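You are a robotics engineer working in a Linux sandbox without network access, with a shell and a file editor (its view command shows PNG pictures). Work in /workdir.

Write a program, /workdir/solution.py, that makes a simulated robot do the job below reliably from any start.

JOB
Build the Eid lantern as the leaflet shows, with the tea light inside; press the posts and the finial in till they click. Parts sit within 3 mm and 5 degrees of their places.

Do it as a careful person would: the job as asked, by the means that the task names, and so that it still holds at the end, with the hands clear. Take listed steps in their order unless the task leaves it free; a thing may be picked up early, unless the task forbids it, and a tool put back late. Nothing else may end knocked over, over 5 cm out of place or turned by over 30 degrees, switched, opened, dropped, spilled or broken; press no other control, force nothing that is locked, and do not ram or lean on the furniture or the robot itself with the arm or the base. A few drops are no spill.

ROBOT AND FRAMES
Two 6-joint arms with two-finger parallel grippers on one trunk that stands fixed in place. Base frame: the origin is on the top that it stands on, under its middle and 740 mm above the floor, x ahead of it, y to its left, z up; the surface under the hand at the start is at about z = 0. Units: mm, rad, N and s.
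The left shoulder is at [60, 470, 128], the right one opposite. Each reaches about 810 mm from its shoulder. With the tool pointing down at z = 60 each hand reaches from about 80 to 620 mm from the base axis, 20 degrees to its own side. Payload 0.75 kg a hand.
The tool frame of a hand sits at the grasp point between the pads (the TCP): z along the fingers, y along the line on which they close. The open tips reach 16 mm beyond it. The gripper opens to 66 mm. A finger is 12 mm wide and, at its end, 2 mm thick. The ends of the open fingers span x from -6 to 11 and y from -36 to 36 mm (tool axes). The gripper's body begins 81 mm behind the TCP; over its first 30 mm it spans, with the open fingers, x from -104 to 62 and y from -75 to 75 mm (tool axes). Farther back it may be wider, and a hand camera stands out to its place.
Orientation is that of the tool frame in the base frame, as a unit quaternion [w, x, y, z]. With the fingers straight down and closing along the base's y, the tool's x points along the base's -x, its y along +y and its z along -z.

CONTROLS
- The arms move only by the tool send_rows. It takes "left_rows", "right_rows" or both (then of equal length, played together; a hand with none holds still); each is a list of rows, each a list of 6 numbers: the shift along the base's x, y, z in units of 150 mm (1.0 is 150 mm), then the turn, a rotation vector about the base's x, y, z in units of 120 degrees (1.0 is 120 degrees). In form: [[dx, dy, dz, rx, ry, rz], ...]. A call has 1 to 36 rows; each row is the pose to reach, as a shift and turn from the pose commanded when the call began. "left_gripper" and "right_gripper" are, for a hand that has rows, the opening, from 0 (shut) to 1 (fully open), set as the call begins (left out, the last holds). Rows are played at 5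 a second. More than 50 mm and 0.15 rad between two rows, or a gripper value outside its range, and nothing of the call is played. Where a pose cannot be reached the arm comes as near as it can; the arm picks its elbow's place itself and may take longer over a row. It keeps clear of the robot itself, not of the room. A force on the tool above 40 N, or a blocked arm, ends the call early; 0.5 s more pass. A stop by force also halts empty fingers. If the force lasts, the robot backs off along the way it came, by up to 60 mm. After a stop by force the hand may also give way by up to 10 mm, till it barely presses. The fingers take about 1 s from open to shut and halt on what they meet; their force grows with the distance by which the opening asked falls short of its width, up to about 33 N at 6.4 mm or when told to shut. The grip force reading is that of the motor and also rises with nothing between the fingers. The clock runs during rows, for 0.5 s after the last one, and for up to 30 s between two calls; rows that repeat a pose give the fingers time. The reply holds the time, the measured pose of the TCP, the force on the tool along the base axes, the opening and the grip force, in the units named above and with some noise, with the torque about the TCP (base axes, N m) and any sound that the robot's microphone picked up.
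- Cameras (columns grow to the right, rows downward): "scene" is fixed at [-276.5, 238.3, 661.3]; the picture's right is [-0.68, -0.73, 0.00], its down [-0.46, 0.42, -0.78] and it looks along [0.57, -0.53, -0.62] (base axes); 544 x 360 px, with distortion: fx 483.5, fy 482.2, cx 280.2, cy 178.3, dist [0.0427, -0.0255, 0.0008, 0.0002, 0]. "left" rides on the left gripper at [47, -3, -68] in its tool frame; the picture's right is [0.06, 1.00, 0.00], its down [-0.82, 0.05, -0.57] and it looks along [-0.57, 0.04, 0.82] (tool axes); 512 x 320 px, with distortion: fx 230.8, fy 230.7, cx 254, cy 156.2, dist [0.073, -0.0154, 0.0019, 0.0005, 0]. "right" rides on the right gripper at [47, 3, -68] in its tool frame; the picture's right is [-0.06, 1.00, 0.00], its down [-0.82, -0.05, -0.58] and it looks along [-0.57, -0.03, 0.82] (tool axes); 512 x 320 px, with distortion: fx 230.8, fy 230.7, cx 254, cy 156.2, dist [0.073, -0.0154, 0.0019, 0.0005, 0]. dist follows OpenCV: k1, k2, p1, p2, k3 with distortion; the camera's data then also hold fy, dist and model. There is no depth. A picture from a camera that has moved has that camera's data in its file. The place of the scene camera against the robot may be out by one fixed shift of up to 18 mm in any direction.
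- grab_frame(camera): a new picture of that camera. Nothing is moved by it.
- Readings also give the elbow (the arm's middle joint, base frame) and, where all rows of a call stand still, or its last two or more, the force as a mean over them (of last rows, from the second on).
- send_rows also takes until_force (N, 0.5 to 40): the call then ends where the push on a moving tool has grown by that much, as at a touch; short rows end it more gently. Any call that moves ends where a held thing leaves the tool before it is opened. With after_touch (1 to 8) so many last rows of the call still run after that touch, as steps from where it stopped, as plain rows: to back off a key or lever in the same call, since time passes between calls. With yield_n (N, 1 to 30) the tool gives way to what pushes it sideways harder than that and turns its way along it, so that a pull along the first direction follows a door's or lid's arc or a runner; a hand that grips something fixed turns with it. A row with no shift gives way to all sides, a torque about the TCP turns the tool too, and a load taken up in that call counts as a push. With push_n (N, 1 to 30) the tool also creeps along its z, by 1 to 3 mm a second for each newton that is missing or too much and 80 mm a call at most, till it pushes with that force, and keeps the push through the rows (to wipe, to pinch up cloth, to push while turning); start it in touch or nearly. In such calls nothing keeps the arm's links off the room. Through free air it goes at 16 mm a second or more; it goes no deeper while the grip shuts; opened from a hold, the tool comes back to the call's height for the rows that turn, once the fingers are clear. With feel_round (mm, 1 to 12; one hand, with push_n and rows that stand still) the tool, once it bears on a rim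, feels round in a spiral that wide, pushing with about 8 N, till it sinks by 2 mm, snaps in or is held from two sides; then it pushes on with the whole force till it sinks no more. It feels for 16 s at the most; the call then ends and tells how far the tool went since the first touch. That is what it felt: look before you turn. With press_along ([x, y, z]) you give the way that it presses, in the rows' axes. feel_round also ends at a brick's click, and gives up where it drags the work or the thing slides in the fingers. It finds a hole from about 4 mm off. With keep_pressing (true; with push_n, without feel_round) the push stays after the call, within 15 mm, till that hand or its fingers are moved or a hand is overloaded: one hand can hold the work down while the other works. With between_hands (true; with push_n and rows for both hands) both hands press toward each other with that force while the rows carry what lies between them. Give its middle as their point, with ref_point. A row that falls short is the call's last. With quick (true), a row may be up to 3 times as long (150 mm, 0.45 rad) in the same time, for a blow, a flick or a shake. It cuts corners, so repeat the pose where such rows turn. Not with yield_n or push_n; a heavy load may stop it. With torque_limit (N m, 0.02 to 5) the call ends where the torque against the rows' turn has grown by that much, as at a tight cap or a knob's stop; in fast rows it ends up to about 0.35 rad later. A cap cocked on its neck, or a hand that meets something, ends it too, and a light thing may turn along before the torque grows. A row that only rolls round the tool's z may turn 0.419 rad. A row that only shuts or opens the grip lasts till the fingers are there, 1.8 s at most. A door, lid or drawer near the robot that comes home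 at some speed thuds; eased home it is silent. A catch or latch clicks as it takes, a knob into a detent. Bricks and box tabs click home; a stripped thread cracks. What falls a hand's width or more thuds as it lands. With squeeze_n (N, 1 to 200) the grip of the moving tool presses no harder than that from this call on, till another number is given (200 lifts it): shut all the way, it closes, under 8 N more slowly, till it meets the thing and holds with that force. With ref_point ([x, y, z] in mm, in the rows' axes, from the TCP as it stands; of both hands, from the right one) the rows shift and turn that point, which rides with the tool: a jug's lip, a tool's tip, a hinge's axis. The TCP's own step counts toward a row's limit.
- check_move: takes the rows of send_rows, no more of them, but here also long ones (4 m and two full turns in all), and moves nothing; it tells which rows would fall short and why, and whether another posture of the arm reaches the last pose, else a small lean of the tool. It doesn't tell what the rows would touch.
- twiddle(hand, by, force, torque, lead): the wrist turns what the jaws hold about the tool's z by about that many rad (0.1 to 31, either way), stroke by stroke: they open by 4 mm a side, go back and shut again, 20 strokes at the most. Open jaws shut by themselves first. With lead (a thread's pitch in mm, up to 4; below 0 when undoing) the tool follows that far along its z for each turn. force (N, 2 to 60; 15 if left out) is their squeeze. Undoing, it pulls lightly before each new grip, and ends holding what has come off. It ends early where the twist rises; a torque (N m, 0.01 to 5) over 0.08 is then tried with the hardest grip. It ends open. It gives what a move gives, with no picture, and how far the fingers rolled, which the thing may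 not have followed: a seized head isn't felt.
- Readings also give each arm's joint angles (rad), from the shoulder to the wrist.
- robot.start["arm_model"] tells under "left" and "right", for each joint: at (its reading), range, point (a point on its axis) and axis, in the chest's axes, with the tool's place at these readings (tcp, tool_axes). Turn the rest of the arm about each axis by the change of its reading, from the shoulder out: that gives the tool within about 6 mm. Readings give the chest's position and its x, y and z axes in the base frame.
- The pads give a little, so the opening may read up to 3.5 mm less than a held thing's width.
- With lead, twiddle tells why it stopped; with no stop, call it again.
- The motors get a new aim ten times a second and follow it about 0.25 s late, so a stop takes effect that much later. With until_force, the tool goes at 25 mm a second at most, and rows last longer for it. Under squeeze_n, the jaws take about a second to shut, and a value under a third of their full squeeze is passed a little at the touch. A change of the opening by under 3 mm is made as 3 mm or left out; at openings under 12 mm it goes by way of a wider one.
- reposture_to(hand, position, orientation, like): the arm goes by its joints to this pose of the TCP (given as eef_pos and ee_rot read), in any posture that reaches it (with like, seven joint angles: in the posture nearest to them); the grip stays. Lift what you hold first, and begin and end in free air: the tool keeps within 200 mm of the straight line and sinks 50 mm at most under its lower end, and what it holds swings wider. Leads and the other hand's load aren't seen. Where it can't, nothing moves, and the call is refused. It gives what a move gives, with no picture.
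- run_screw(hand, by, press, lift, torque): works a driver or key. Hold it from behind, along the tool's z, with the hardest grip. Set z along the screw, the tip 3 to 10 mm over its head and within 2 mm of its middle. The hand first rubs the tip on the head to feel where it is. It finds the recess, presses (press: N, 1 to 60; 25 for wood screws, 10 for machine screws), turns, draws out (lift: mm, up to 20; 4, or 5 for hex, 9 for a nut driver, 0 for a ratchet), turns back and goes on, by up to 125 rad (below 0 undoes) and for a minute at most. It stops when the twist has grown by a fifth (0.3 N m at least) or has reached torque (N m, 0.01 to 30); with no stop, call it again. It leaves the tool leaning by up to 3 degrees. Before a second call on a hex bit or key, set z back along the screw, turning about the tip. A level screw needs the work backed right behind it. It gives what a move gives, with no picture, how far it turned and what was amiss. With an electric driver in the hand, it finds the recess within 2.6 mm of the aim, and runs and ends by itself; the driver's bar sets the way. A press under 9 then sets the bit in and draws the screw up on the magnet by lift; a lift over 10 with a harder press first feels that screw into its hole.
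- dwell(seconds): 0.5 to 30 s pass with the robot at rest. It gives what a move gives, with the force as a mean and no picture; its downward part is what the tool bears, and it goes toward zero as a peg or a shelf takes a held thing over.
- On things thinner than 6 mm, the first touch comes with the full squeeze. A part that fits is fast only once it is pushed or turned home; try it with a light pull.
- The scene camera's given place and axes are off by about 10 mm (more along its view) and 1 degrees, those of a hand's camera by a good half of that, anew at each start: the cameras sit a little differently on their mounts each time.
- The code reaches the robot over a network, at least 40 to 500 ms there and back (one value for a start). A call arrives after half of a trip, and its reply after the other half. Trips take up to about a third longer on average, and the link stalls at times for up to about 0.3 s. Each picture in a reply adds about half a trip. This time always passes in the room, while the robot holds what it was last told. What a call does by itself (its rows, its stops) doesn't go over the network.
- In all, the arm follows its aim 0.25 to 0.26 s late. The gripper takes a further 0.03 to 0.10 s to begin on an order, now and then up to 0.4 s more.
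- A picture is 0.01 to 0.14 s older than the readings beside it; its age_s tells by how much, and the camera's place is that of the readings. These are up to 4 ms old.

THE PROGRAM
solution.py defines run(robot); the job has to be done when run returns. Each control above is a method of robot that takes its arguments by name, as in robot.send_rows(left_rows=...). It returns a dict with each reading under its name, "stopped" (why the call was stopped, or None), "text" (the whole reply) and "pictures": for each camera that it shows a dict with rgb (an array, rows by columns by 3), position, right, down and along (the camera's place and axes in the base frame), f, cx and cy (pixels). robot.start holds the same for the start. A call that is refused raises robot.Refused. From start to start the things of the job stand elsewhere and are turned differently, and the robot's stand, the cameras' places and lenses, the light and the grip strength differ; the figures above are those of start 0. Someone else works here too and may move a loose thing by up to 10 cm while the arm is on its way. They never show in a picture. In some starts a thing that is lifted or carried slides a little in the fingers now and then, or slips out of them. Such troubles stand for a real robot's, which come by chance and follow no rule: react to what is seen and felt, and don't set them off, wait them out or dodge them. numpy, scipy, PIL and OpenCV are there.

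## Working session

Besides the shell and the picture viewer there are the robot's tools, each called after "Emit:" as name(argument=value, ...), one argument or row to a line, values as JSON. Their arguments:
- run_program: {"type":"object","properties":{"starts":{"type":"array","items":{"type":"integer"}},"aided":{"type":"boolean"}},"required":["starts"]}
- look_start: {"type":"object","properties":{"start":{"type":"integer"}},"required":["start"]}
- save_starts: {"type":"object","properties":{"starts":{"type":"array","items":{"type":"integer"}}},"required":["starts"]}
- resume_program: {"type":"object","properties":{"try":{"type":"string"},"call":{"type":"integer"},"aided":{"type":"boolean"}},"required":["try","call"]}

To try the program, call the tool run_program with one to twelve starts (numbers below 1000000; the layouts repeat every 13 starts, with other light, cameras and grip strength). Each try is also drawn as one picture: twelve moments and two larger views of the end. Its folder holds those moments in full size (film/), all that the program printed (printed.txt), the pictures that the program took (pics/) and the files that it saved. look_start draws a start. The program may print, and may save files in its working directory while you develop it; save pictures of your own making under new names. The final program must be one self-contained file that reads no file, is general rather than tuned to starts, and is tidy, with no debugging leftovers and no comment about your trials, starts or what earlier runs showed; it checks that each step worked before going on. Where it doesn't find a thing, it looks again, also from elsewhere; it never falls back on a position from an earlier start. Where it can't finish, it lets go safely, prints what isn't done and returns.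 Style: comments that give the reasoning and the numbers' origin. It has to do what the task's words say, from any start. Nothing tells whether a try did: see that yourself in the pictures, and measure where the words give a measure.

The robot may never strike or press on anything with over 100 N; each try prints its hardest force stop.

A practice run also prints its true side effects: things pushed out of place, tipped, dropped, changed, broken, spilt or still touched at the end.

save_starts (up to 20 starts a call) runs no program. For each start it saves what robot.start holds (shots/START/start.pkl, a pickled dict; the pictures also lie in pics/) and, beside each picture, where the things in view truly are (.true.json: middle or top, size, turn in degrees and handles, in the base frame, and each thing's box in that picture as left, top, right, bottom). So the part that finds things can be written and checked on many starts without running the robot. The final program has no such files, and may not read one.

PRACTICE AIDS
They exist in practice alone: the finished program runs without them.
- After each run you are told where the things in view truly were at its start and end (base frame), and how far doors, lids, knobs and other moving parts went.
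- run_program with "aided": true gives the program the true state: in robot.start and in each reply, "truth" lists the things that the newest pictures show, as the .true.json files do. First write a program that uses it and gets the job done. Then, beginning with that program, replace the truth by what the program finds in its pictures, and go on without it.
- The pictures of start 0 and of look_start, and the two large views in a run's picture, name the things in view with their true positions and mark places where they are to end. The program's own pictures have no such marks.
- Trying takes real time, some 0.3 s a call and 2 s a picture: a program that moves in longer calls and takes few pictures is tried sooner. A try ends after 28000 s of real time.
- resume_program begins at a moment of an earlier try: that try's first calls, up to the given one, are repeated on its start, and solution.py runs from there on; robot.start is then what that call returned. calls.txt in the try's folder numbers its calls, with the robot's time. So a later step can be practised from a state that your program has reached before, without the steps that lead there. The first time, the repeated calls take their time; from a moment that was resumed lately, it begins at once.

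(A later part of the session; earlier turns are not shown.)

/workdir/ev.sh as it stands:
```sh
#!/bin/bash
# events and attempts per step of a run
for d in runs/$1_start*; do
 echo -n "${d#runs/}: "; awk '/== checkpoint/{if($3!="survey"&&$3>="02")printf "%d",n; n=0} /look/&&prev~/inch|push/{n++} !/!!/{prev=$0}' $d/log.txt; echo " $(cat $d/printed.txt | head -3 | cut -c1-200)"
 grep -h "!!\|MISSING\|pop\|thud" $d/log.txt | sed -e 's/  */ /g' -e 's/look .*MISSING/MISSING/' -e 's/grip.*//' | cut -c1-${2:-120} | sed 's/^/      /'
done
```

Emit:
run_program(
  starts=[55,56,57,58,59,60,61,62,63,64,65,66],
  aided=true,
)

```text
start 55: the program ran to its end; ended at 596 s after 411 calls; force stops 0; side effects: none; picture: runs/049_start55/film.png
truly, at the start (base frame, mm): lantern base middle [425.0, -204.0, 11.0], turned 83.0 degrees; green lantern panel middle [356.0, 36.0, 57.0], turned -66.0 degrees; purple lantern panel middle [325.0, 22.0, 57.0], turned -66.0 degrees; purple lantern panel middle [263.0, -6.0, 57.0], turned -66.0 degrees; green lantern panel middle [294.0, 8.0, 57.0], turned -66.0 degrees; battery tea light middle [200.0, -520.0, 18.0], turned -153.0 degrees; lantern roof middle [191.0, -316.0, 37.0], turned -117.0 degrees; lantern post middle [155.0, -24.0, 65.0], turned -66.0 degrees; lantern post middle [178.0, -75.0, 65.0], turned -66.0 degrees; lantern post middle [205.0, -1.0, 65.0], turned -66.0 degrees; lantern post middle [228.0, -52.0, 65.0], turned -66.0 degrees; crescent finial middle [311.0, -223.0, 9.0], turned -28.0 degrees; lantern parts board middle [289.0, -397.0, 10.0], turned -93.0 degrees; green t-shirt middle [304.0, 208.0, 23.0], its own corners (two of the hem, then the upper outer ends) [[215.0,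 188.0, 2.0], [285.0, 129.0, 15.0], [359.0, 120.0, 11.0], [269.0, 309.0, 1.0]], the middle of its top edge [411.0, 175.0, 14.0], 24% lying open; lantern leaflet middle [619.0, -220.0, 133.0], turned -90.0 degrees; lantern parts rack middle [253.0, -10.0, 11.0], turned -66.0 degrees
truly, at the end (base frame, mm): lantern base middle [421.0, -203.0, 11.0], turned 85.0 degrees; green lantern panel middle [424.0, -161.0, 67.0], turned 175.0 degrees; purple lantern panel middle [379.0, -200.0, 67.0], turned -94.0 degrees; green lantern panel middle [418.0, -245.0, 67.0], turned 175.0 degrees; lantern roof middle [422.0, -202.0, 142.0], turned 175.0 degrees; lantern post middle [376.0, -241.0, 62.0], turned 175.0 degrees; lantern post middle [383.0, -158.0, 62.0], turned -95.0 degrees; lantern post middle [460.0, -249.0, 62.0], turned 176.0 degrees; lantern post middle [467.0, -165.0, 62.0], turned -95.0 degrees; crescent finial middle [422.0, -202.0, 186.0], turned -5.0 degrees; green t-shirt middle [304.0, 208.0, 23.0], its own corners (two of the hem, then the upper outer ends) [[215.0, 188.0, 2.0], [285.0, 129.0, 15.0], [359.0, 120.0, 11.0], [269.0, 309.0, 1.0]], the middle of its top edge [411.0, 175.0, 14.0], 24% lying open; lantern leaflet middle [619.0, -220.0, 133.0], turned -90.0 degrees; lantern parts board middle [289.0, -397.0, 10.0], turned -93.0 degrees
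The lantern is built.

start 56: the program ran to its end; ended at 1545 s after 946 calls; force stops 6, the hardest at 63 N; side effects: none; picture: runs/049_start56/film.png
truly, at the start (base frame, mm): lantern base middle [281.0, -191.0, 11.0], turned 177.0 degrees; green lantern panel middle [462.0, -46.0, 57.0], turned -96.0 degrees; purple lantern panel middle [428.0, -43.0, 57.0], turned -96.0 degrees; purple lantern panel middle [360.0, -36.0, 57.0], turned -96.0 degrees; green lantern panel middle [394.0, -40.0, 57.0], turned -96.0 degrees; battery tea light middle [349.0, -537.0, 18.0], turned -109.0 degrees; lantern roof middle [376.0, -325.0, 39.0], turned -88.0 degrees; lantern post middle [258.0, 2.0, 65.0], turned -96.0 degrees; lantern post middle [252.0, -54.0, 65.0], turned -96.0 degrees; lantern post middle [312.0, -4.0, 65.0], turned -96.0 degrees; lantern post middle [307.0, -59.0, 65.0], turned -96.0 degrees; crescent finial middle [203.0, -482.0, 9.0], turned 40.0 degrees; lantern parts rack middle [349.0, -35.0, 11.0], turned -96.0 degrees; lantern parts board middle [325.0, -405.0, 10.0], turned -90.0 degrees; green t-shirt middle [304.0, 208.0, 23.0], its own corners (two of the hem, then the upper outer ends) [[215.0, 188.0, 2.0], [285.0, 129.0, 15.0], [359.0, 120.0, 11.0], [269.0, 309.0, 1.0]], the middle of its top edge [411.0, 175.0, 14.0], 24% lying open; lantern leaflet middle [612.0, -211.0, 133.0], turned -92.0 degrees
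truly, at the end (base frame, mm): lantern base middle [272.0, -240.0, 11.0], turned 180.0 degrees; green lantern panel middle [460.0, -46.0, 56.0], turned -95.0 degrees; purple lantern panel middle [426.0, -43.0, 56.0], turned -95.0 degrees; purple lantern panel middle [359.0, -37.0, 57.0], turned -95.0 degrees; green lantern panel middle [393.0, -40.0, 57.0], turned -95.0 degrees; battery tea light middle [353.0, -538.0, 18.0], turned -13.0 degrees; lantern roof middle [379.0, -343.0, 39.0], turned -76.0 degrees; lantern post middle [230.0, -281.0, 62.0], turned 180.0 degrees; lantern post middle [230.0, -197.0, 62.0], turned -91.0 degrees; lantern post middle [314.0, -282.0, 62.0], turned 180.0 degrees; lantern post middle [314.0, -198.0, 62.0], turned -91.0 degrees; crescent finial middle [203.0, -482.0, 9.0], turned 40.0 degrees; lantern parts board middle [325.0, -405.0, 10.0], turned -90.0 degrees; green t-shirt middle [304.0, 208.0, 23.0], its own corners (two of the hem, then the upper outer ends) [[215.0, 188.0, 2.0], [285.0, 129.0, 15.0], [359.0, 120.0, 11.0], [269.0, 309.0, 1.0]], the middle of its top edge [411.0, 175.0, 14.0], 24% lying open; lantern leaflet middle [612.0, -211.0, 133.0], turned -92.0 degrees
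Stopped: the tea light does not go into its place. Not in place: tea light, purple panel, green panel, purple panel, green panel, roof, finial.

start 57: the program ran to its end; ended at 807 s after 451 calls; force stops 1, the hardest at 46 N; side effects: none; picture: runs/049_start57/film.png
truly, at the start (base frame, mm): lantern base middle [274.0, -146.0, 11.0], turned 178.0 degrees; green lantern panel middle [318.0, 32.0, 57.0], turned -89.0 degrees; purple lantern panel middle [284.0, 31.0, 57.0], turned -89.0 degrees; purple lantern panel middle [216.0, 31.0, 57.0], turned -89.0 degrees; green lantern panel middle [250.0, 31.0, 57.0], turned -89.0 degrees; battery tea light middle [409.0, -84.0, 18.0], turned -82.0 degrees; lantern roof middle [350.0, -438.0, 37.0], turned -121.0 degrees; lantern post middle [110.0, 57.0, 65.0], turned -89.0 degrees; lantern post middle [111.0, 1.0, 65.0], turned -89.0 degrees; lantern post middle [165.0, 58.0, 65.0], turned -89.0 degrees; lantern post middle [166.0, 2.0, 65.0], turned -89.0 degrees; crescent finial middle [93.0, -329.0, 9.0], turned 139.0 degrees; lantern parts board middle [272.0, -367.0, 10.0], turned -68.0 degrees; lantern leaflet middle [560.0, -200.0, 133.0], turned -92.0 degrees; green t-shirt middle [254.0, 258.0, 23.0], its own corners (two of the hem, then the upper outer ends) [[165.0, 238.0, 2.0], [235.0, 179.0, 15.0], [309.0, 170.0, 11.0], [219.0, 359.0, 1.0]], the middle of its top edge [361.0, 225.0, 14.0], 24% lying open
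truly, at the end (base frame, mm): lantern base middle [271.0, -156.0, 11.0], turned 178.0 degrees; purple lantern panel middle [273.0, -114.0, 67.0], turned 178.0 degrees; green lantern panel middle [229.0, -154.0, 67.0], turned -93.0 degrees; lantern roof middle [271.0, -157.0, 142.0], turned -2.0 degrees; lantern post middle [227.0, -197.0, 62.0], turned -93.0 degrees; lantern post middle [231.0, -113.0, 62.0], turned -93.0 degrees; lantern post middle [315.0, -116.0, 62.0], turned -93.0 degrees; crescent finial middle [271.0, -157.0, 186.0], turned -93.0 degrees; green t-shirt middle [254.0, 258.0, 23.0], its own corners (two of the hem, then the upper outer ends) [[165.0, 238.0, 2.0], [235.0, 179.0, 15.0], [309.0, 170.0, 11.0], [219.0, 359.0, 1.0]], the middle of its top edge [361.0, 225.0, 14.0], 24% lying open; lantern parts rack middle [205.0, 30.0, 11.0], turned -90.0 degrees; lantern parts board middle [272.0, -368.0, 10.0], turned -68.0 degrees
The lantern is built.

start 58: the program ran to its end; ended at 584 s after 395 calls; force stops 0; side effects: none; picture: runs/049_start58/film.png
truly, at the start (base frame, mm): lantern base middle [338.0, -187.0, 11.0], turned -96.0 degrees; green lantern panel middle [402.0, 19.0, 57.0], turned -95.0 degrees; purple lantern panel middle [368.0, 22.0, 57.0], turned -95.0 degrees; purple lantern panel middle [300.0, 28.0, 57.0], turned -95.0 degrees; green lantern panel middle [334.0, 25.0, 57.0], turned -95.0 degrees; battery tea light middle [145.0, -158.0, 18.0], turned 165.0 degrees; lantern roof middle [319.0, -487.0, 37.0], turned -119.0 degrees; lantern post middle [198.0, 65.0, 65.0], turned -95.0 degrees; lantern post middle [193.0, 10.0, 65.0], turned -95.0 degrees; lantern post middle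 [252.0, 60.0, 65.0], turned -95.0 degrees; lantern post middle [247.0, 5.0, 65.0], turned -95.0 degrees; crescent finial middle [353.0, -373.0, 17.0], turned -174.0 degrees; green t-shirt middle [304.0, 258.0, 23.0], its own corners (two of the hem, then the upper outer ends) [[215.0, 238.0, 2.0], [285.0, 179.0, 15.0], [359.0, 170.0, 11.0], [269.0, 359.0, 1.0]], the middle of its top edge [411.0, 225.0, 14.0], 24% lying open; lantern parts board middle [280.0, -383.0, 10.0], turned -113.0 degrees; lantern leaflet middle [587.0, -236.0, 133.0], turned -90.0 degrees
truly, at the end (base frame, mm): lantern base middle [333.0, -189.0, 11.0], turned -97.0 degrees; purple lantern panel middle [339.0, -147.0, 67.0], turned 173.0 degrees; green lantern panel middle [291.0, -185.0, 67.0], turned -96.0 degrees; lantern roof middle [332.0, -188.0, 142.0], turned -7.0 degrees; lantern post middle [286.0, -226.0, 62.0], turned -97.0 degrees; lantern post middle [297.0, -142.0, 62.0], turned -98.0 degrees; lantern post middle [380.0, -153.0, 62.0], turned -97.0 degrees; crescent finial middle [332.0, -188.0, 186.0], turned -97.0 degrees; green t-shirt middle [304.0, 258.0, 23.0], its own corners (two of the hem, then the upper outer ends) [[215.0, 238.0, 2.0], [285.0, 179.0, 15.0], [359.0, 170.0, 11.0], [269.0, 359.0, 1.0]], the middle of its top edge [411.0, 225.0, 14.0], 24% lying open; lantern parts rack middle [289.0, 31.0, 11.0], turned -96.0 degrees; lantern parts board middle [280.0, -382.0, 10.0], turned -113.0 degrees; lantern leaflet middle [587.0, -236.0, 133.0], turned -90.0 degrees
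The lantern is built.

start 59: the program ran to its end; ended at 676 s after 401 calls; force stops 0; side effects: none; picture: runs/049_start59/film.png
truly, at the start (base frame, mm): lantern base middle [372.0, -252.0, 11.0], turned 140.0 degrees; green lantern panel middle [381.0, -18.0, 57.0], turned -94.0 degrees; purple lantern panel middle [347.0, -16.0, 57.0], turned -94.0 degrees; purple lantern panel middle [279.0, -11.0, 57.0], turned -94.0 degrees; green lantern panel middle [313.0, -13.0, 57.0], turned -94.0 degrees; battery tea light middle [127.0, -339.0, 18.0], turned 2.0 degrees; lantern roof middle [384.0, -474.0, 39.0], turned 73.0 degrees; lantern post middle [175.0, 24.0, 65.0], turned -94.0 degrees; lantern post middle [172.0, -32.0, 65.0], turned -94.0 degrees; lantern post middle [230.0, 20.0, 65.0], turned -94.0 degrees; lantern post middle [226.0, -36.0, 65.0], turned -94.0 degrees; crescent finial middle [233.0, -281.0, 9.0], turned -175.0 degrees; lantern parts board middle [313.0, -444.0, 10.0], turned -92.0 degrees; green t-shirt middle [304.0, 208.0, 23.0], its own corners (two of the hem, then the upper outer ends) [[215.0, 188.0, 2.0], [285.0, 129.0, 15.0], [359.0, 120.0, 11.0], [269.0, 309.0, 1.0]], the middle of its top edge [411.0, 175.0, 14.0], 24% lying open; lantern leaflet middle [584.0, -268.0, 133.0], turned -91.0 degrees
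truly, at the end (base frame, mm): lantern base middle [367.0, -256.0, 11.0], turned 141.0 degrees; green lantern panel middle [334.0, -229.0, 67.0], turned -129.0 degrees; lantern roof middle [367.0, -256.0, 142.0], turned 141.0 degrees; lantern post middle [307.0, -262.0, 62.0], turned -129.0 degrees; lantern post middle [361.0, -197.0, 62.0], turned -130.0 degrees; lantern post middle [426.0, -250.0, 62.0], turned -129.0 degrees; crescent finial middle [367.0, -257.0, 186.0], turned 50.0 degrees; green t-shirt middle [304.0, 208.0, 23.0], its own corners (two of the hem, then the upper outer ends) [[215.0, 188.0, 2.0], [285.0, 129.0, 15.0], [359.0, 120.0, 11.0], [269.0, 309.0, 1.0]], the middle of its top edge [411.0, 175.0, 14.0], 24% lying open; lantern parts rack middle [269.0, -10.0, 11.0], turned -94.0 degrees; lantern leaflet middle [584.0, -268.0, 133.0], turned -91.0 degrees; lantern parts board middle [313.0, -444.0, 10.0], turned -92.0 degrees
The lantern is built.

start 60: the program ran to its end; ended at 634 s after 402 calls; force stops 0; side effects: none; picture: runs/049_start60/film.png
truly, at the start (base frame, mm): lantern base middle [281.0, -224.0, 11.0], turned -102.0 degrees; green lantern panel middle [381.0, -54.0, 57.0], turned -106.0 degrees; purple lantern panel middle [348.0, -45.0, 57.0], turned -106.0 degrees; purple lantern panel middle [283.0, -26.0, 57.0], turned -106.0 degrees; green lantern panel middle [316.0, -35.0, 57.0], turned -106.0 degrees; battery tea light middle [397.0, -202.0, 18.0], turned -54.0 degrees; lantern roof middle [386.0, -456.0, 37.0], turned 0.0 degrees; lantern post middle [190.0, 31.0, 65.0], turned -106.0 degrees; lantern post middle [174.0, -23.0, 65.0], turned -106.0 degrees; lantern post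 middle [242.0, 16.0, 65.0], turned -106.0 degrees; lantern post middle [226.0, -38.0, 65.0], turned -106.0 degrees; crescent finial middle [459.0, -275.0, 9.0], turned 101.0 degrees; lantern parts board middle [295.0, -395.0, 10.0], turned -96.0 degrees; green t-shirt middle [304.0, 208.0, 23.0], its own corners (two of the hem, then the upper outer ends) [[215.0, 188.0, 2.0], [285.0, 129.0, 15.0], [359.0, 120.0, 11.0], [269.0, 309.0, 1.0]], the middle of its top edge [411.0, 175.0, 14.0], 24% lying open; lantern leaflet middle [605.0, -221.0, 133.0], turned -90.0 degrees
truly, at the end (base frame, mm): lantern base middle [277.0, -230.0, 11.0], turned -100.0 degrees; purple lantern panel middle [284.0, -189.0, 67.0], turned 170.0 degrees; green lantern panel middle [235.0, -222.0, 67.0], turned -100.0 degrees; lantern roof middle [276.0, -229.0, 142.0], turned 79.0 degrees; lantern post middle [228.0, -264.0, 62.0], turned -100.0 degrees; lantern post middle [243.0, -181.0, 62.0], turned -101.0 degrees; lantern post middle [326.0, -196.0, 62.0], turned -100.0 degrees; crescent finial middle [277.0, -229.0, 186.0], turned -101.0 degrees; green t-shirt middle [304.0, 208.0, 23.0], its own corners (two of the hem, then the upper outer ends) [[215.0, 188.0, 2.0], [285.0, 129.0, 15.0], [359.0, 120.0, 11.0], [269.0, 309.0, 1.0]], the middle of its top edge [411.0, 175.0, 14.0], 24% lying open; lantern parts rack middle [273.0, -23.0, 11.0], turned -106.0 degrees; lantern parts board middle [295.0, -395.0, 10.0], turned -96.0 degrees
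The lantern is built.

start 61: the program ran to its end; ended at 576 s after 427 calls; force stops 0; side effects: none; picture: runs/049_start61/film.png
truly, at the start (base frame, mm): lantern base middle [367.0, -228.0, 11.0], turned 6.0 degrees; green lantern panel middle [350.0, -14.0, 57.0], turned -79.0 degrees; purple lantern panel middle [317.0, -20.0, 57.0], turned -79.0 degrees; purple lantern panel middle [250.0, -34.0, 57.0], turned -79.0 degrees; green lantern panel middle [283.0, -27.0, 57.0], turned -79.0 degrees; battery tea light middle [239.0, -374.0, 26.0], turned 86.0 degrees; lantern roof middle [387.0, -434.0, 39.0], turned 162.0 degrees; lantern post middle [141.0, -27.0, 65.0], turned -79.0 degrees; lantern post middle [152.0, -82.0, 65.0], turned -79.0 degrees; lantern post middle [195.0, -16.0, 65.0], turned -79.0 degrees; lantern post middle [206.0, -71.0, 65.0], turned -79.0 degrees; crescent finial middle [270.0, -523.0, 9.0], turned 141.0 degrees; lantern parts rack middle [240.0, -36.0, 11.0], turned -79.0 degrees; green t-shirt middle [304.0, 208.0, 23.0], its own corners (two of the hem, then the upper outer ends) [[215.0, 188.0, 2.0], [285.0, 129.0, 15.0], [359.0, 120.0, 11.0], [269.0, 309.0, 1.0]], the middle of its top edge [411.0, 175.0, 14.0], 24% lying open; lantern parts board middle [280.0, -409.0, 10.0], turned -90.0 degrees; lantern leaflet middle [619.0, -220.0, 133.0], turned -90.0 degrees
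truly, at the end (base frame, mm): lantern base middle [371.0, -228.0, 11.0], turned 2.0 degrees; green lantern panel middle [370.0, -185.0, 67.0], turned -178.0 degrees; purple lantern panel middle [414.0, -226.0, 67.0], turned -88.0 degrees; purple lantern panel middle [329.0, -229.0, 67.0], turned -88.0 degrees; green lantern panel middle [373.0, -270.0, 67.0], turned -179.0 degrees; lantern roof middle [372.0, -227.0, 142.0], turned -178.0 degrees; lantern post middle [330.0, -271.0, 62.0], turned -178.0 degrees; lantern post middle [328.0, -187.0, 62.0], turned -179.0 degrees; lantern post middle [412.0, -185.0, 62.0], turned -178.0 degrees; crescent finial middle [373.0, -227.0, 186.0], turned -179.0 degrees; green t-shirt middle [304.0, 208.0, 23.0], its own corners (two of the hem, then the upper outer ends) [[215.0, 188.0, 2.0], [285.0, 129.0, 15.0], [359.0, 120.0, 11.0], [269.0, 309.0, 1.0]], the middle of its top edge [411.0, 175.0, 14.0], 24% lying open; lantern leaflet middle [619.0, -220.0, 133.0], turned -90.0 degrees; lantern parts rack middle [239.0, -36.0, 11.0], turned -79.0 degrees; lantern parts board middle [280.0, -409.0, 10.0], turned -90.0 degrees
The lantern is built.

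start 62: the program ran to its end; ended at 599 s after 368 calls; force stops 0; side effects: none; picture: runs/049_start62/film.png
truly, at the start (base frame, mm): lantern base middle [386.0, -207.0, 11.0], turned 75.0 degrees; green lantern panel middle [336.0, 7.0, 57.0], turned -85.0 degrees; purple lantern panel middle [302.0, 5.0, 57.0], turned -85.0 degrees; purple lantern panel middle [234.0, -1.0, 57.0], turned -85.0 degrees; green lantern panel middle [268.0, 2.0, 57.0], turned -85.0 degrees; battery tea light middle [246.0, -347.0, 26.0], turned -134.0 degrees; lantern roof middle [190.0, -162.0, 31.0], turned 107.0 degrees; lantern post middle [126.0, 19.0, 65.0], turned -85.0 degrees; lantern post middle [131.0, -37.0, 65.0], turned -85.0 degrees; lantern post middle [181.0, 23.0, 65.0], turned -85.0 degrees; lantern post middle [186.0, -33.0, 65.0], turned -85.0 degrees; crescent finial middle [424.0, -365.0, 9.0], turned -32.0 degrees; lantern parts rack middle [223.0, -2.0, 11.0], turned -85.0 degrees; lantern leaflet middle [571.0, -110.0, 133.0], turned -90.0 degrees; lantern parts board middle [286.0, -376.0, 10.0], turned -88.0 degrees; green t-shirt middle [254.0, 258.0, 23.0], its own corners (two of the hem, then the upper outer ends) [[165.0, 238.0, 2.0], [235.0, 179.0, 15.0], [309.0, 170.0, 11.0], [219.0, 359.0, 1.0]], the middle of its top edge [361.0, 225.0, 14.0], 24% lying open
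truly, at the end (base frame, mm): lantern base middle [374.0, -216.0, 11.0], turned 76.0 degrees; green lantern panel middle [415.0, -226.0, 67.0], turned -103.0 degrees; purple lantern panel middle [365.0, -256.0, 67.0], turned 166.0 degrees; purple lantern panel middle [385.0, -175.0, 67.0], turned 167.0 degrees; green lantern panel middle [334.0, -206.0, 67.0], turned -103.0 degrees; lantern roof middle [375.0, -216.0, 142.0], turned 77.0 degrees; lantern post middle [324.0, -247.0, 62.0], turned -104.0 degrees; lantern post middle [343.0, -165.0, 62.0], turned -104.0 degrees; lantern post middle [425.0, -185.0, 62.0], turned -104.0 degrees; crescent finial middle [375.0, -216.0, 186.0], turned 77.0 degrees; green t-shirt middle [254.0, 258.0, 23.0], its own corners (two of the hem, then the upper outer ends) [[165.0, 238.0, 2.0], [235.0, 179.0, 15.0], [309.0, 170.0, 11.0], [219.0, 359.0, 1.0]], the middle of its top edge [361.0, 225.0, 14.0], 24% lying open; lantern parts board middle [286.0, -376.0, 10.0], turned -88.0 degrees; lantern parts rack middle [223.0, -3.0, 11.0], turned -85.0 degrees; lantern leaflet middle [571.0, -110.0, 133.0], turned -90.0 degrees
The lantern is built.

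start 63: the program ran to its end; ended at 707 s after 430 calls; force stops 0; side effects: none; picture: runs/049_start63/film.png
truly, at the start (base frame, mm): lantern base middle [402.0, -250.0, 11.0], turned -7.0 degrees; green lantern panel middle [416.0, -57.0, 57.0], turned -91.0 degrees; purple lantern panel middle [382.0, -57.0, 57.0], turned -91.0 degrees; purple lantern panel middle [314.0, -56.0, 57.0], turned -91.0 degrees; green lantern panel middle [348.0, -56.0, 57.0], turned -91.0 degrees; battery tea light middle [409.0, -365.0, 26.0], turned -110.0 degrees; lantern roof middle [167.0, -213.0, 31.0], turned -14.0 degrees; lantern post middle [208.0, -27.0, 65.0], turned -91.0 degrees; lantern post middle [208.0, -83.0, 65.0], turned -91.0 degrees; lantern post middle [263.0, -27.0, 65.0], turned -91.0 degrees; lantern post middle [263.0, -83.0, 65.0], turned -91.0 degrees; crescent finial middle [373.0, -458.0, 17.0], turned 154.0 degrees; lantern parts board middle [308.0, -423.0, 10.0], turned -94.0 degrees; green t-shirt middle [304.0, 208.0, 23.0], its own corners (two of the hem, then the upper outer ends) [[215.0, 188.0, 2.0], [285.0, 129.0, 15.0], [359.0, 120.0, 11.0], [269.0, 309.0, 1.0]], the middle of its top edge [411.0, 175.0, 14.0], 24% lying open; lantern leaflet middle [604.0, -239.0, 133.0], turned -90.0 degrees
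truly, at the end (base frame, mm): lantern base middle [397.0, -252.0, 11.0], turned -8.0 degrees; green lantern panel middle [403.0, -211.0, 67.0], turned 173.0 degrees; purple lantern panel middle [355.0, -247.0, 67.0], turned -98.0 degrees; lantern roof middle [397.0, -251.0, 142.0], turned -97.0 degrees; lantern post middle [350.0, -288.0, 62.0], turned 172.0 degrees; lantern post middle [361.0, -205.0, 62.0], turned -99.0 degrees; lantern post middle [444.0, -216.0, 62.0], turned 172.0 degrees; crescent finial middle [396.0, -251.0, 186.0], turned -8.0 degrees; green t-shirt middle [304.0, 208.0, 23.0], its own corners (two of the hem, then the upper outer ends) [[215.0, 188.0, 2.0], [285.0, 129.0, 15.0], [359.0, 120.0, 11.0], [269.0, 309.0, 1.0]], the middle of its top edge [411.0, 175.0, 14.0], 24% lying open; lantern leaflet middle [604.0, -239.0, 133.0], turned -90.0 degrees; lantern parts rack middle [303.0, -56.0, 11.0], turned -91.0 degrees; lantern parts board middle [309.0, -423.0, 10.0], turned -94.0 degrees
The lantern is built.

start 64: the program ran to its end; ended at 550 s after 407 calls; force stops 0; side effects: none; picture: runs/049_start64/film.png
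truly, at the start (base frame, mm): lantern base middle [285.0, -191.0, 11.0], turned 174.0 degrees; green lantern panel middle [417.0, -26.0, 57.0], turned -101.0 degrees; purple lantern panel middle [384.0, -19.0, 57.0], turned -101.0 degrees; purple lantern panel middle [317.0, -6.0, 57.0], turned -101.0 degrees; green lantern panel middle [350.0, -12.0, 57.0], turned -101.0 degrees; battery tea light middle [93.0, -231.0, 18.0], turned -60.0 degrees; lantern roof middle [327.0, -416.0, 39.0], turned -116.0 degrees; lantern post middle [219.0, 42.0, 65.0], turned -101.0 degrees; lantern post middle [208.0, -13.0, 65.0], turned -101.0 degrees; lantern post middle [273.0, 32.0, 65.0], turned -101.0 degrees; lantern post middle [262.0, -23.0, 65.0], turned -101.0 degrees; crescent finial middle [392.0, -230.0, 9.0], turned 143.0 degrees; green t-shirt middle [254.0, 258.0, 23.0], its own corners (two of the hem, then the upper outer ends) [[165.0, 238.0, 2.0], [235.0, 179.0, 15.0], [309.0, 170.0, 11.0], [219.0, 359.0, 1.0]], the middle of its top edge [361.0, 225.0, 14.0], 24% lying open; lantern parts board middle [311.0, -390.0, 10.0], turned -88.0 degrees; lantern leaflet middle [569.0, -170.0, 133.0], turned -90.0 degrees
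truly, at the end (base frame, mm): lantern base middle [277.0, -195.0, 11.0], turned 177.0 degrees; purple lantern panel middle [280.0, -153.0, 67.0], turned 177.0 degrees; green lantern panel middle [235.0, -193.0, 67.0], turned -93.0 degrees; lantern roof middle [278.0, -196.0, 142.0], turned -3.0 degrees; lantern post middle [233.0, -235.0, 62.0], turned -93.0 degrees; lantern post middle [237.0, -151.0, 62.0], turned -93.0 degrees; lantern post middle [321.0, -156.0, 62.0], turned -93.0 degrees; crescent finial middle [278.0, -196.0, 186.0], turned -93.0 degrees; green t-shirt middle [254.0, 258.0, 23.0], its own corners (two of the hem, then the upper outer ends) [[165.0, 238.0, 2.0], [235.0, 179.0, 15.0], [309.0, 170.0, 11.0], [219.0, 359.0, 1.0]], the middle of its top edge [361.0, 225.0, 14.0], 24% lying open; lantern parts rack middle [306.0, -4.0, 11.0], turned -101.0 degrees; lantern parts board middle [311.0, -390.0, 10.0], turned -88.0 degrees
The lantern is built.

start 65: the program ran to its end; ended at 541 s after 397 calls; force stops 0; side effects: none; picture: runs/049_start65/film.png
truly, at the start (base frame, mm): lantern base middle [360.0, -145.0, 11.0], turned -20.0 degrees; green lantern panel middle [330.0, 8.0, 57.0], turned -94.0 degrees; purple lantern panel middle [296.0, 11.0, 57.0], turned -94.0 degrees; purple lantern panel middle [228.0, 16.0, 57.0], turned -94.0 degrees; green lantern panel middle [262.0, 14.0, 57.0], turned -94.0 degrees; battery tea light middle [132.0, -168.0, 18.0], turned -154.0 degrees; lantern roof middle [304.0, -445.0, 37.0], turned -145.0 degrees; lantern post middle [125.0, 53.0, 65.0], turned -94.0 degrees; lantern post middle [121.0, -3.0, 65.0], turned -94.0 degrees; lantern post middle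 [180.0, 48.0, 65.0], turned -94.0 degrees; lantern post middle [176.0, -8.0, 65.0], turned -94.0 degrees; crescent finial middle [378.0, -266.0, 9.0], turned 87.0 degrees; green t-shirt middle [254.0, 258.0, 23.0], its own corners (two of the hem, then the upper outer ends) [[165.0, 238.0, 2.0], [235.0, 179.0, 15.0], [309.0, 170.0, 11.0], [219.0, 359.0, 1.0]], the middle of its top edge [361.0, 225.0, 14.0], 24% lying open; lantern parts board middle [282.0, -347.0, 10.0], turned -95.0 degrees; lantern leaflet middle [569.0, -170.0, 133.0], turned -90.0 degrees; lantern parts rack middle [218.0, 17.0, 11.0], turned -94.0 degrees
truly, at the end (base frame, mm): lantern base middle [356.0, -152.0, 11.0], turned -22.0 degrees; purple lantern panel middle [372.0, -114.0, 67.0], turned 158.0 degrees; green lantern panel middle [318.0, -136.0, 67.0], turned -113.0 degrees; lantern roof middle [357.0, -152.0, 142.0], turned -113.0 degrees; lantern post middle [302.0, -175.0, 62.0], turned -112.0 degrees; lantern post middle [334.0, -98.0, 62.0], turned -113.0 degrees; lantern post middle [411.0, -130.0, 62.0], turned -112.0 degrees; crescent finial middle [356.0, -153.0, 186.0], turned 67.0 degrees; green t-shirt middle [254.0, 258.0, 23.0], its own corners (two of the hem, then the upper outer ends) [[165.0, 238.0, 2.0], [235.0, 179.0, 15.0], [309.0, 170.0, 11.0], [219.0, 359.0, 1.0]], the middle of its top edge [361.0, 225.0, 14.0], 24% lying open; lantern parts rack middle [218.0, 16.0, 11.0], turned -95.0 degrees; lantern leaflet middle [569.0, -170.0, 133.0], turned -90.0 degrees; lantern parts board middle [283.0, -347.0, 10.0], turned -95.0 degrees
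The lantern is built.

start 66: the program ran to its end; ended at 599 s after 396 calls; force stops 0; side effects: none; picture: runs/049_start66/film.png
truly, at the start (base frame, mm): lantern base middle [344.0, -171.0, 11.0], turned -43.0 degrees; green lantern panel middle [431.0, 12.0, 57.0], turned -87.0 degrees; purple lantern panel middle [397.0, 10.0, 57.0], turned -87.0 degrees; purple lantern panel middle [329.0, 5.0, 57.0], turned -87.0 degrees; green lantern panel middle [363.0, 7.0, 57.0], turned -87.0 degrees; battery tea light middle [475.0, -136.0, 18.0], turned -58.0 degrees; lantern roof middle [409.0, -403.0, 37.0], turned -2.0 degrees; lantern post middle [222.0, 27.0, 65.0], turned -87.0 degrees; lantern post middle [225.0, -29.0, 65.0], turned -87.0 degrees; lantern post middle [277.0, 30.0, 65.0], turned -87.0 degrees; lantern post middle [280.0, -26.0, 65.0], turned -87.0 degrees; crescent finial middle [302.0, -471.0, 17.0], turned 158.0 degrees; lantern parts rack middle [318.0, 5.0, 11.0], turned -87.0 degrees; green t-shirt middle [304.0, 208.0, 23.0], its own corners (two of the hem, then the upper outer ends) [[215.0, 188.0, 2.0], [285.0, 129.0, 15.0], [359.0, 120.0, 11.0], [269.0, 309.0, 1.0]], the middle of its top edge [411.0, 175.0, 14.0], 24% lying open; lantern parts board middle [288.0, -455.0, 10.0], turned -88.0 degrees; lantern leaflet middle [618.0, -236.0, 133.0], turned -90.0 degrees
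truly, at the end (base frame, mm): lantern base middle [335.0, -181.0, 11.0], turned -43.0 degrees; green lantern panel middle [365.0, -210.0, 67.0], turned -133.0 degrees; purple lantern panel middle [306.0, -212.0, 67.0], turned 137.0 degrees; purple lantern panel middle [364.0, -150.0, 67.0], turned 137.0 degrees; green lantern panel middle [304.0, -152.0, 67.0], turned -133.0 degrees; lantern roof middle [334.0, -182.0, 142.0], turned 47.0 degrees; lantern post middle [275.0, -183.0, 62.0], turned -134.0 degrees; lantern post middle [333.0, -121.0, 62.0], turned -133.0 degrees; lantern post middle [394.0, -179.0, 62.0], turned -133.0 degrees; crescent finial middle [335.0, -182.0, 186.0], turned -134.0 degrees; green t-shirt middle [304.0, 208.0, 23.0], its own corners (two of the hem, then the upper outer ends) [[215.0, 188.0, 2.0], [285.0, 129.0, 15.0], [359.0, 120.0, 11.0], [269.0, 309.0, 1.0]], the middle of its top edge [411.0, 175.0, 14.0], 24% lying open; lantern leaflet middle [618.0, -236.0, 133.0], turned -90.0 degrees; lantern parts board middle [289.0, -455.0, 10.0], turned -88.0 degrees; lantern parts rack middle [318.0, 4.0, 11.0], turned -87.0 degrees
The lantern is built.
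```

```bash
cd /workdir && ./ev.sh 049 130 | grep -v SLIDE; grep -l "stops so far" runs/049*/log.txt
```

```text
049_start55: 11111111112 The lantern is built.
049_start56: 0122142 Stopped: the tea light does not go into its place. Not in place: tea light, purple panel, green panel, purple panel, green panel, roof, finial.
       !! Trouble the arm was stopped on its way (out of reach)
       !! SHOVE finial [ 171.92 -476.13 9.51]
       13 !! SEARCH finial
       !! Trouble the hand finds no way to take the finial
       !! SHOVE finial [ 188.45 -465.61 4.17]
       14 !! SEARCH finial
       !! Trouble the hand finds no way to take the finial
       !! SHOVE finial [ 188.66 -465.37 3.73]
       15 !! SEARCH finial
       !! Trouble the hand finds no way to take the finial
       !! SHOVE finial [ 188.22 -465.44 3.07]
       16 !! SEARCH finial
       !! Trouble the hand finds no way to take the finial
       !! SHOVE finial [ 188.57 -465.06 4.2 ]
       17 !! SEARCH finial
       !! Trouble the hand finds no way to take the finial
       29 MISSING ['base'] 
       56 MISSING ['base'] 
       56 MISSING ['base'] 
       56 !! SEARCH base
       61 MISSING ['base'] 
       61 MISSING ['base'] 
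       61 !! SEARCH base
       66 MISSING ['base'] 
       66 MISSING ['base'] 
       66 !! SEARCH base
       71 MISSING ['base'] 
       71 MISSING ['base'] 
       71 !! SEARCH base
       76 MISSING ['base'] 
       76 MISSING ['base'] 
       76 !! SEARCH base
       81 MISSING ['base'] 
       81 MISSING ['base'] 
       81 !! SEARCH base
       86 MISSING ['base'] 
       86 MISSING ['base'] 
       86 !! SEARCH base
       !! Trouble the post does not go into its place
      117 MISSING ['base'] 
      117 MISSING ['base'] 
      117 !! SEARCH base
      126 MISSING ['base'] 
      126 MISSING ['base'] 
      126 !! SEARCH base
      133 MISSING ['base'] 
      135 MISSING ['base'] 
      135 MISSING ['base'] 
      135 !! SEARCH base
      142 MISSING ['base'] 
      142 MISSING ['base'] 
      142 !! SEARCH base
      !! MOVED lantern base [ 278. -195. 11.] -> [ 280. -166. 11.] yaw -171.0 tilt 0
      174 MISSING ['base'] 
      176 MISSING ['base'] 
       !! Trouble the tea light does not go into its place
       !! Trouble the tea light does not go into its place
       !! Trouble the tea light does not go into its place
       !! Trouble the tea light does not go into its place
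       !! Trouble the tea light does not go into its place
      !! MOVED lantern base [ 278. -223. 11.] -> [ 272. -231. 11.] yaw 178.0 tilt 0
      !! MOVED lantern roof [ 377. -327. 39.] -> [ 378. -338. 39.] yaw -79.0 tilt 0
       !! Trouble the tea light does not go into its place
049_start57: 11111111111 The lantern is built.
       21 41.5 !! LOST tea light held [133.73 67.17 19.94] [-0.52 0.19 1.76] o8.4 stopped in row 6 (right hand): the held thing left the
       23 !! SEARCH tea light
      !! MOVED battery tea light [408. -83. 72.] -> [410. -80. 222.] yaw -78.0 tilt 6
      !! MOVED battery tea light [410. -80. 222.] -> [416. -21. 18.] yaw -78.0 tilt 0
       26 51.4 travel tool [ 400.7 -119.1 236.6] F [4.1 3.5 2.6] o65.7 heard: thud
      !! MOVED crescent finial [ 93. -329. 9.] -> [ 124. -290. 9.] yaw 141.0 tilt 92
      336 MISSING ['finial', 'finial'] -> tool [ 84.4 -326. 32.9]
      336 MISSING ['finial', 'finial'] -> tool [ 84.4 -326. 32.9]
      336 !! SEARCH finial
       !! Trouble the hand finds no way to take the finial
       !! SHOVE finial [ 108.26 -297.48 7.81]
      !! MOVED crescent finial [ 124. -290. 9.] -> [ 108. -263. 9.] yaw -155.0 tilt 92
      347 !! SEARCH finial
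      362 636.0 !! LOST finial held [-154.22 -126.66 178.92] [89.37 19.54 25.66] o0.0 stopped in row 8 (right hand): the held thing left
      364 !! SEARCH finial
      369 MISSING ['finial', 'finial'] -> tool [ 204.4 -437.5 41.3]
       !! Trouble the hand finds no way to take the finial
       !! SHOVE finial [ 196.28 -448.76 12.2 ]
      375 !! SEARCH finial
       !! Trouble the hand finds no way to take the finial
       !! SHOVE finial [ 212.92 -429.72 13.13]
      376 !! SEARCH finial
049_start58: 11111111111 The lantern is built.
      !! MOVED battery tea light [ 145. -158. 18.] -> [ 78. -118. 18.] yaw 165.0 tilt 0
      145 MISSING ['tea light', 'tea light'] -> tool [ 151.9 -155.5 78.7]
      145 MISSING ['tea light', 'tea light'] -> tool [ 151.9 -155.5 78.7]
      145 !! SEARCH tea light
049_start59: 11111111111 The lantern is built.
049_start60: 11111111111 The lantern is built.
049_start61: 31121111111 The lantern is built.
       12 MISSING ['board'] -> tool [280.9 -95.3 260.3]
049_start62: 11111111111 The lantern is built.
049_start63: 11111111111 The lantern is built.
      !! MOVED battery tea light [ 337. -400. 26.] -> [ 294. -448. 26.] yaw -96.0 tilt 0
      !! MOVED battery tea light [ 294. -448. 26.] -> [ 282. -460. 26.] yaw -97.0 tilt 0
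      162 MISSING ['tea light', 'tea light'] -> tool [ 333.1 -398.8 85.4]
      162 MISSING ['tea light', 'tea light'] -> tool [ 333.1 -398.8 85.4]
      162 !! SEARCH tea light
      351 567.7 !! LOST roof held [-233.16 8.97 21.72] [ 0.26 0.13 -6.77] o0.0 stopped in row 6 (right hand): the held thing left the to
      353 !! SEARCH roof
049_start64: 11111111112 The lantern is built.
049_start65: 11111111111 The lantern is built.
049_start66: 11111111111 The lantern is built.
      393 MISSING ['finial'] -> tool [ 268.8 -113.3 249.6]
      393 MISSING ['finial'] -> tool [ 268.8 -113.3 249.6]
runs/049_start56/log.txt
runs/049_start57/log.txt
```

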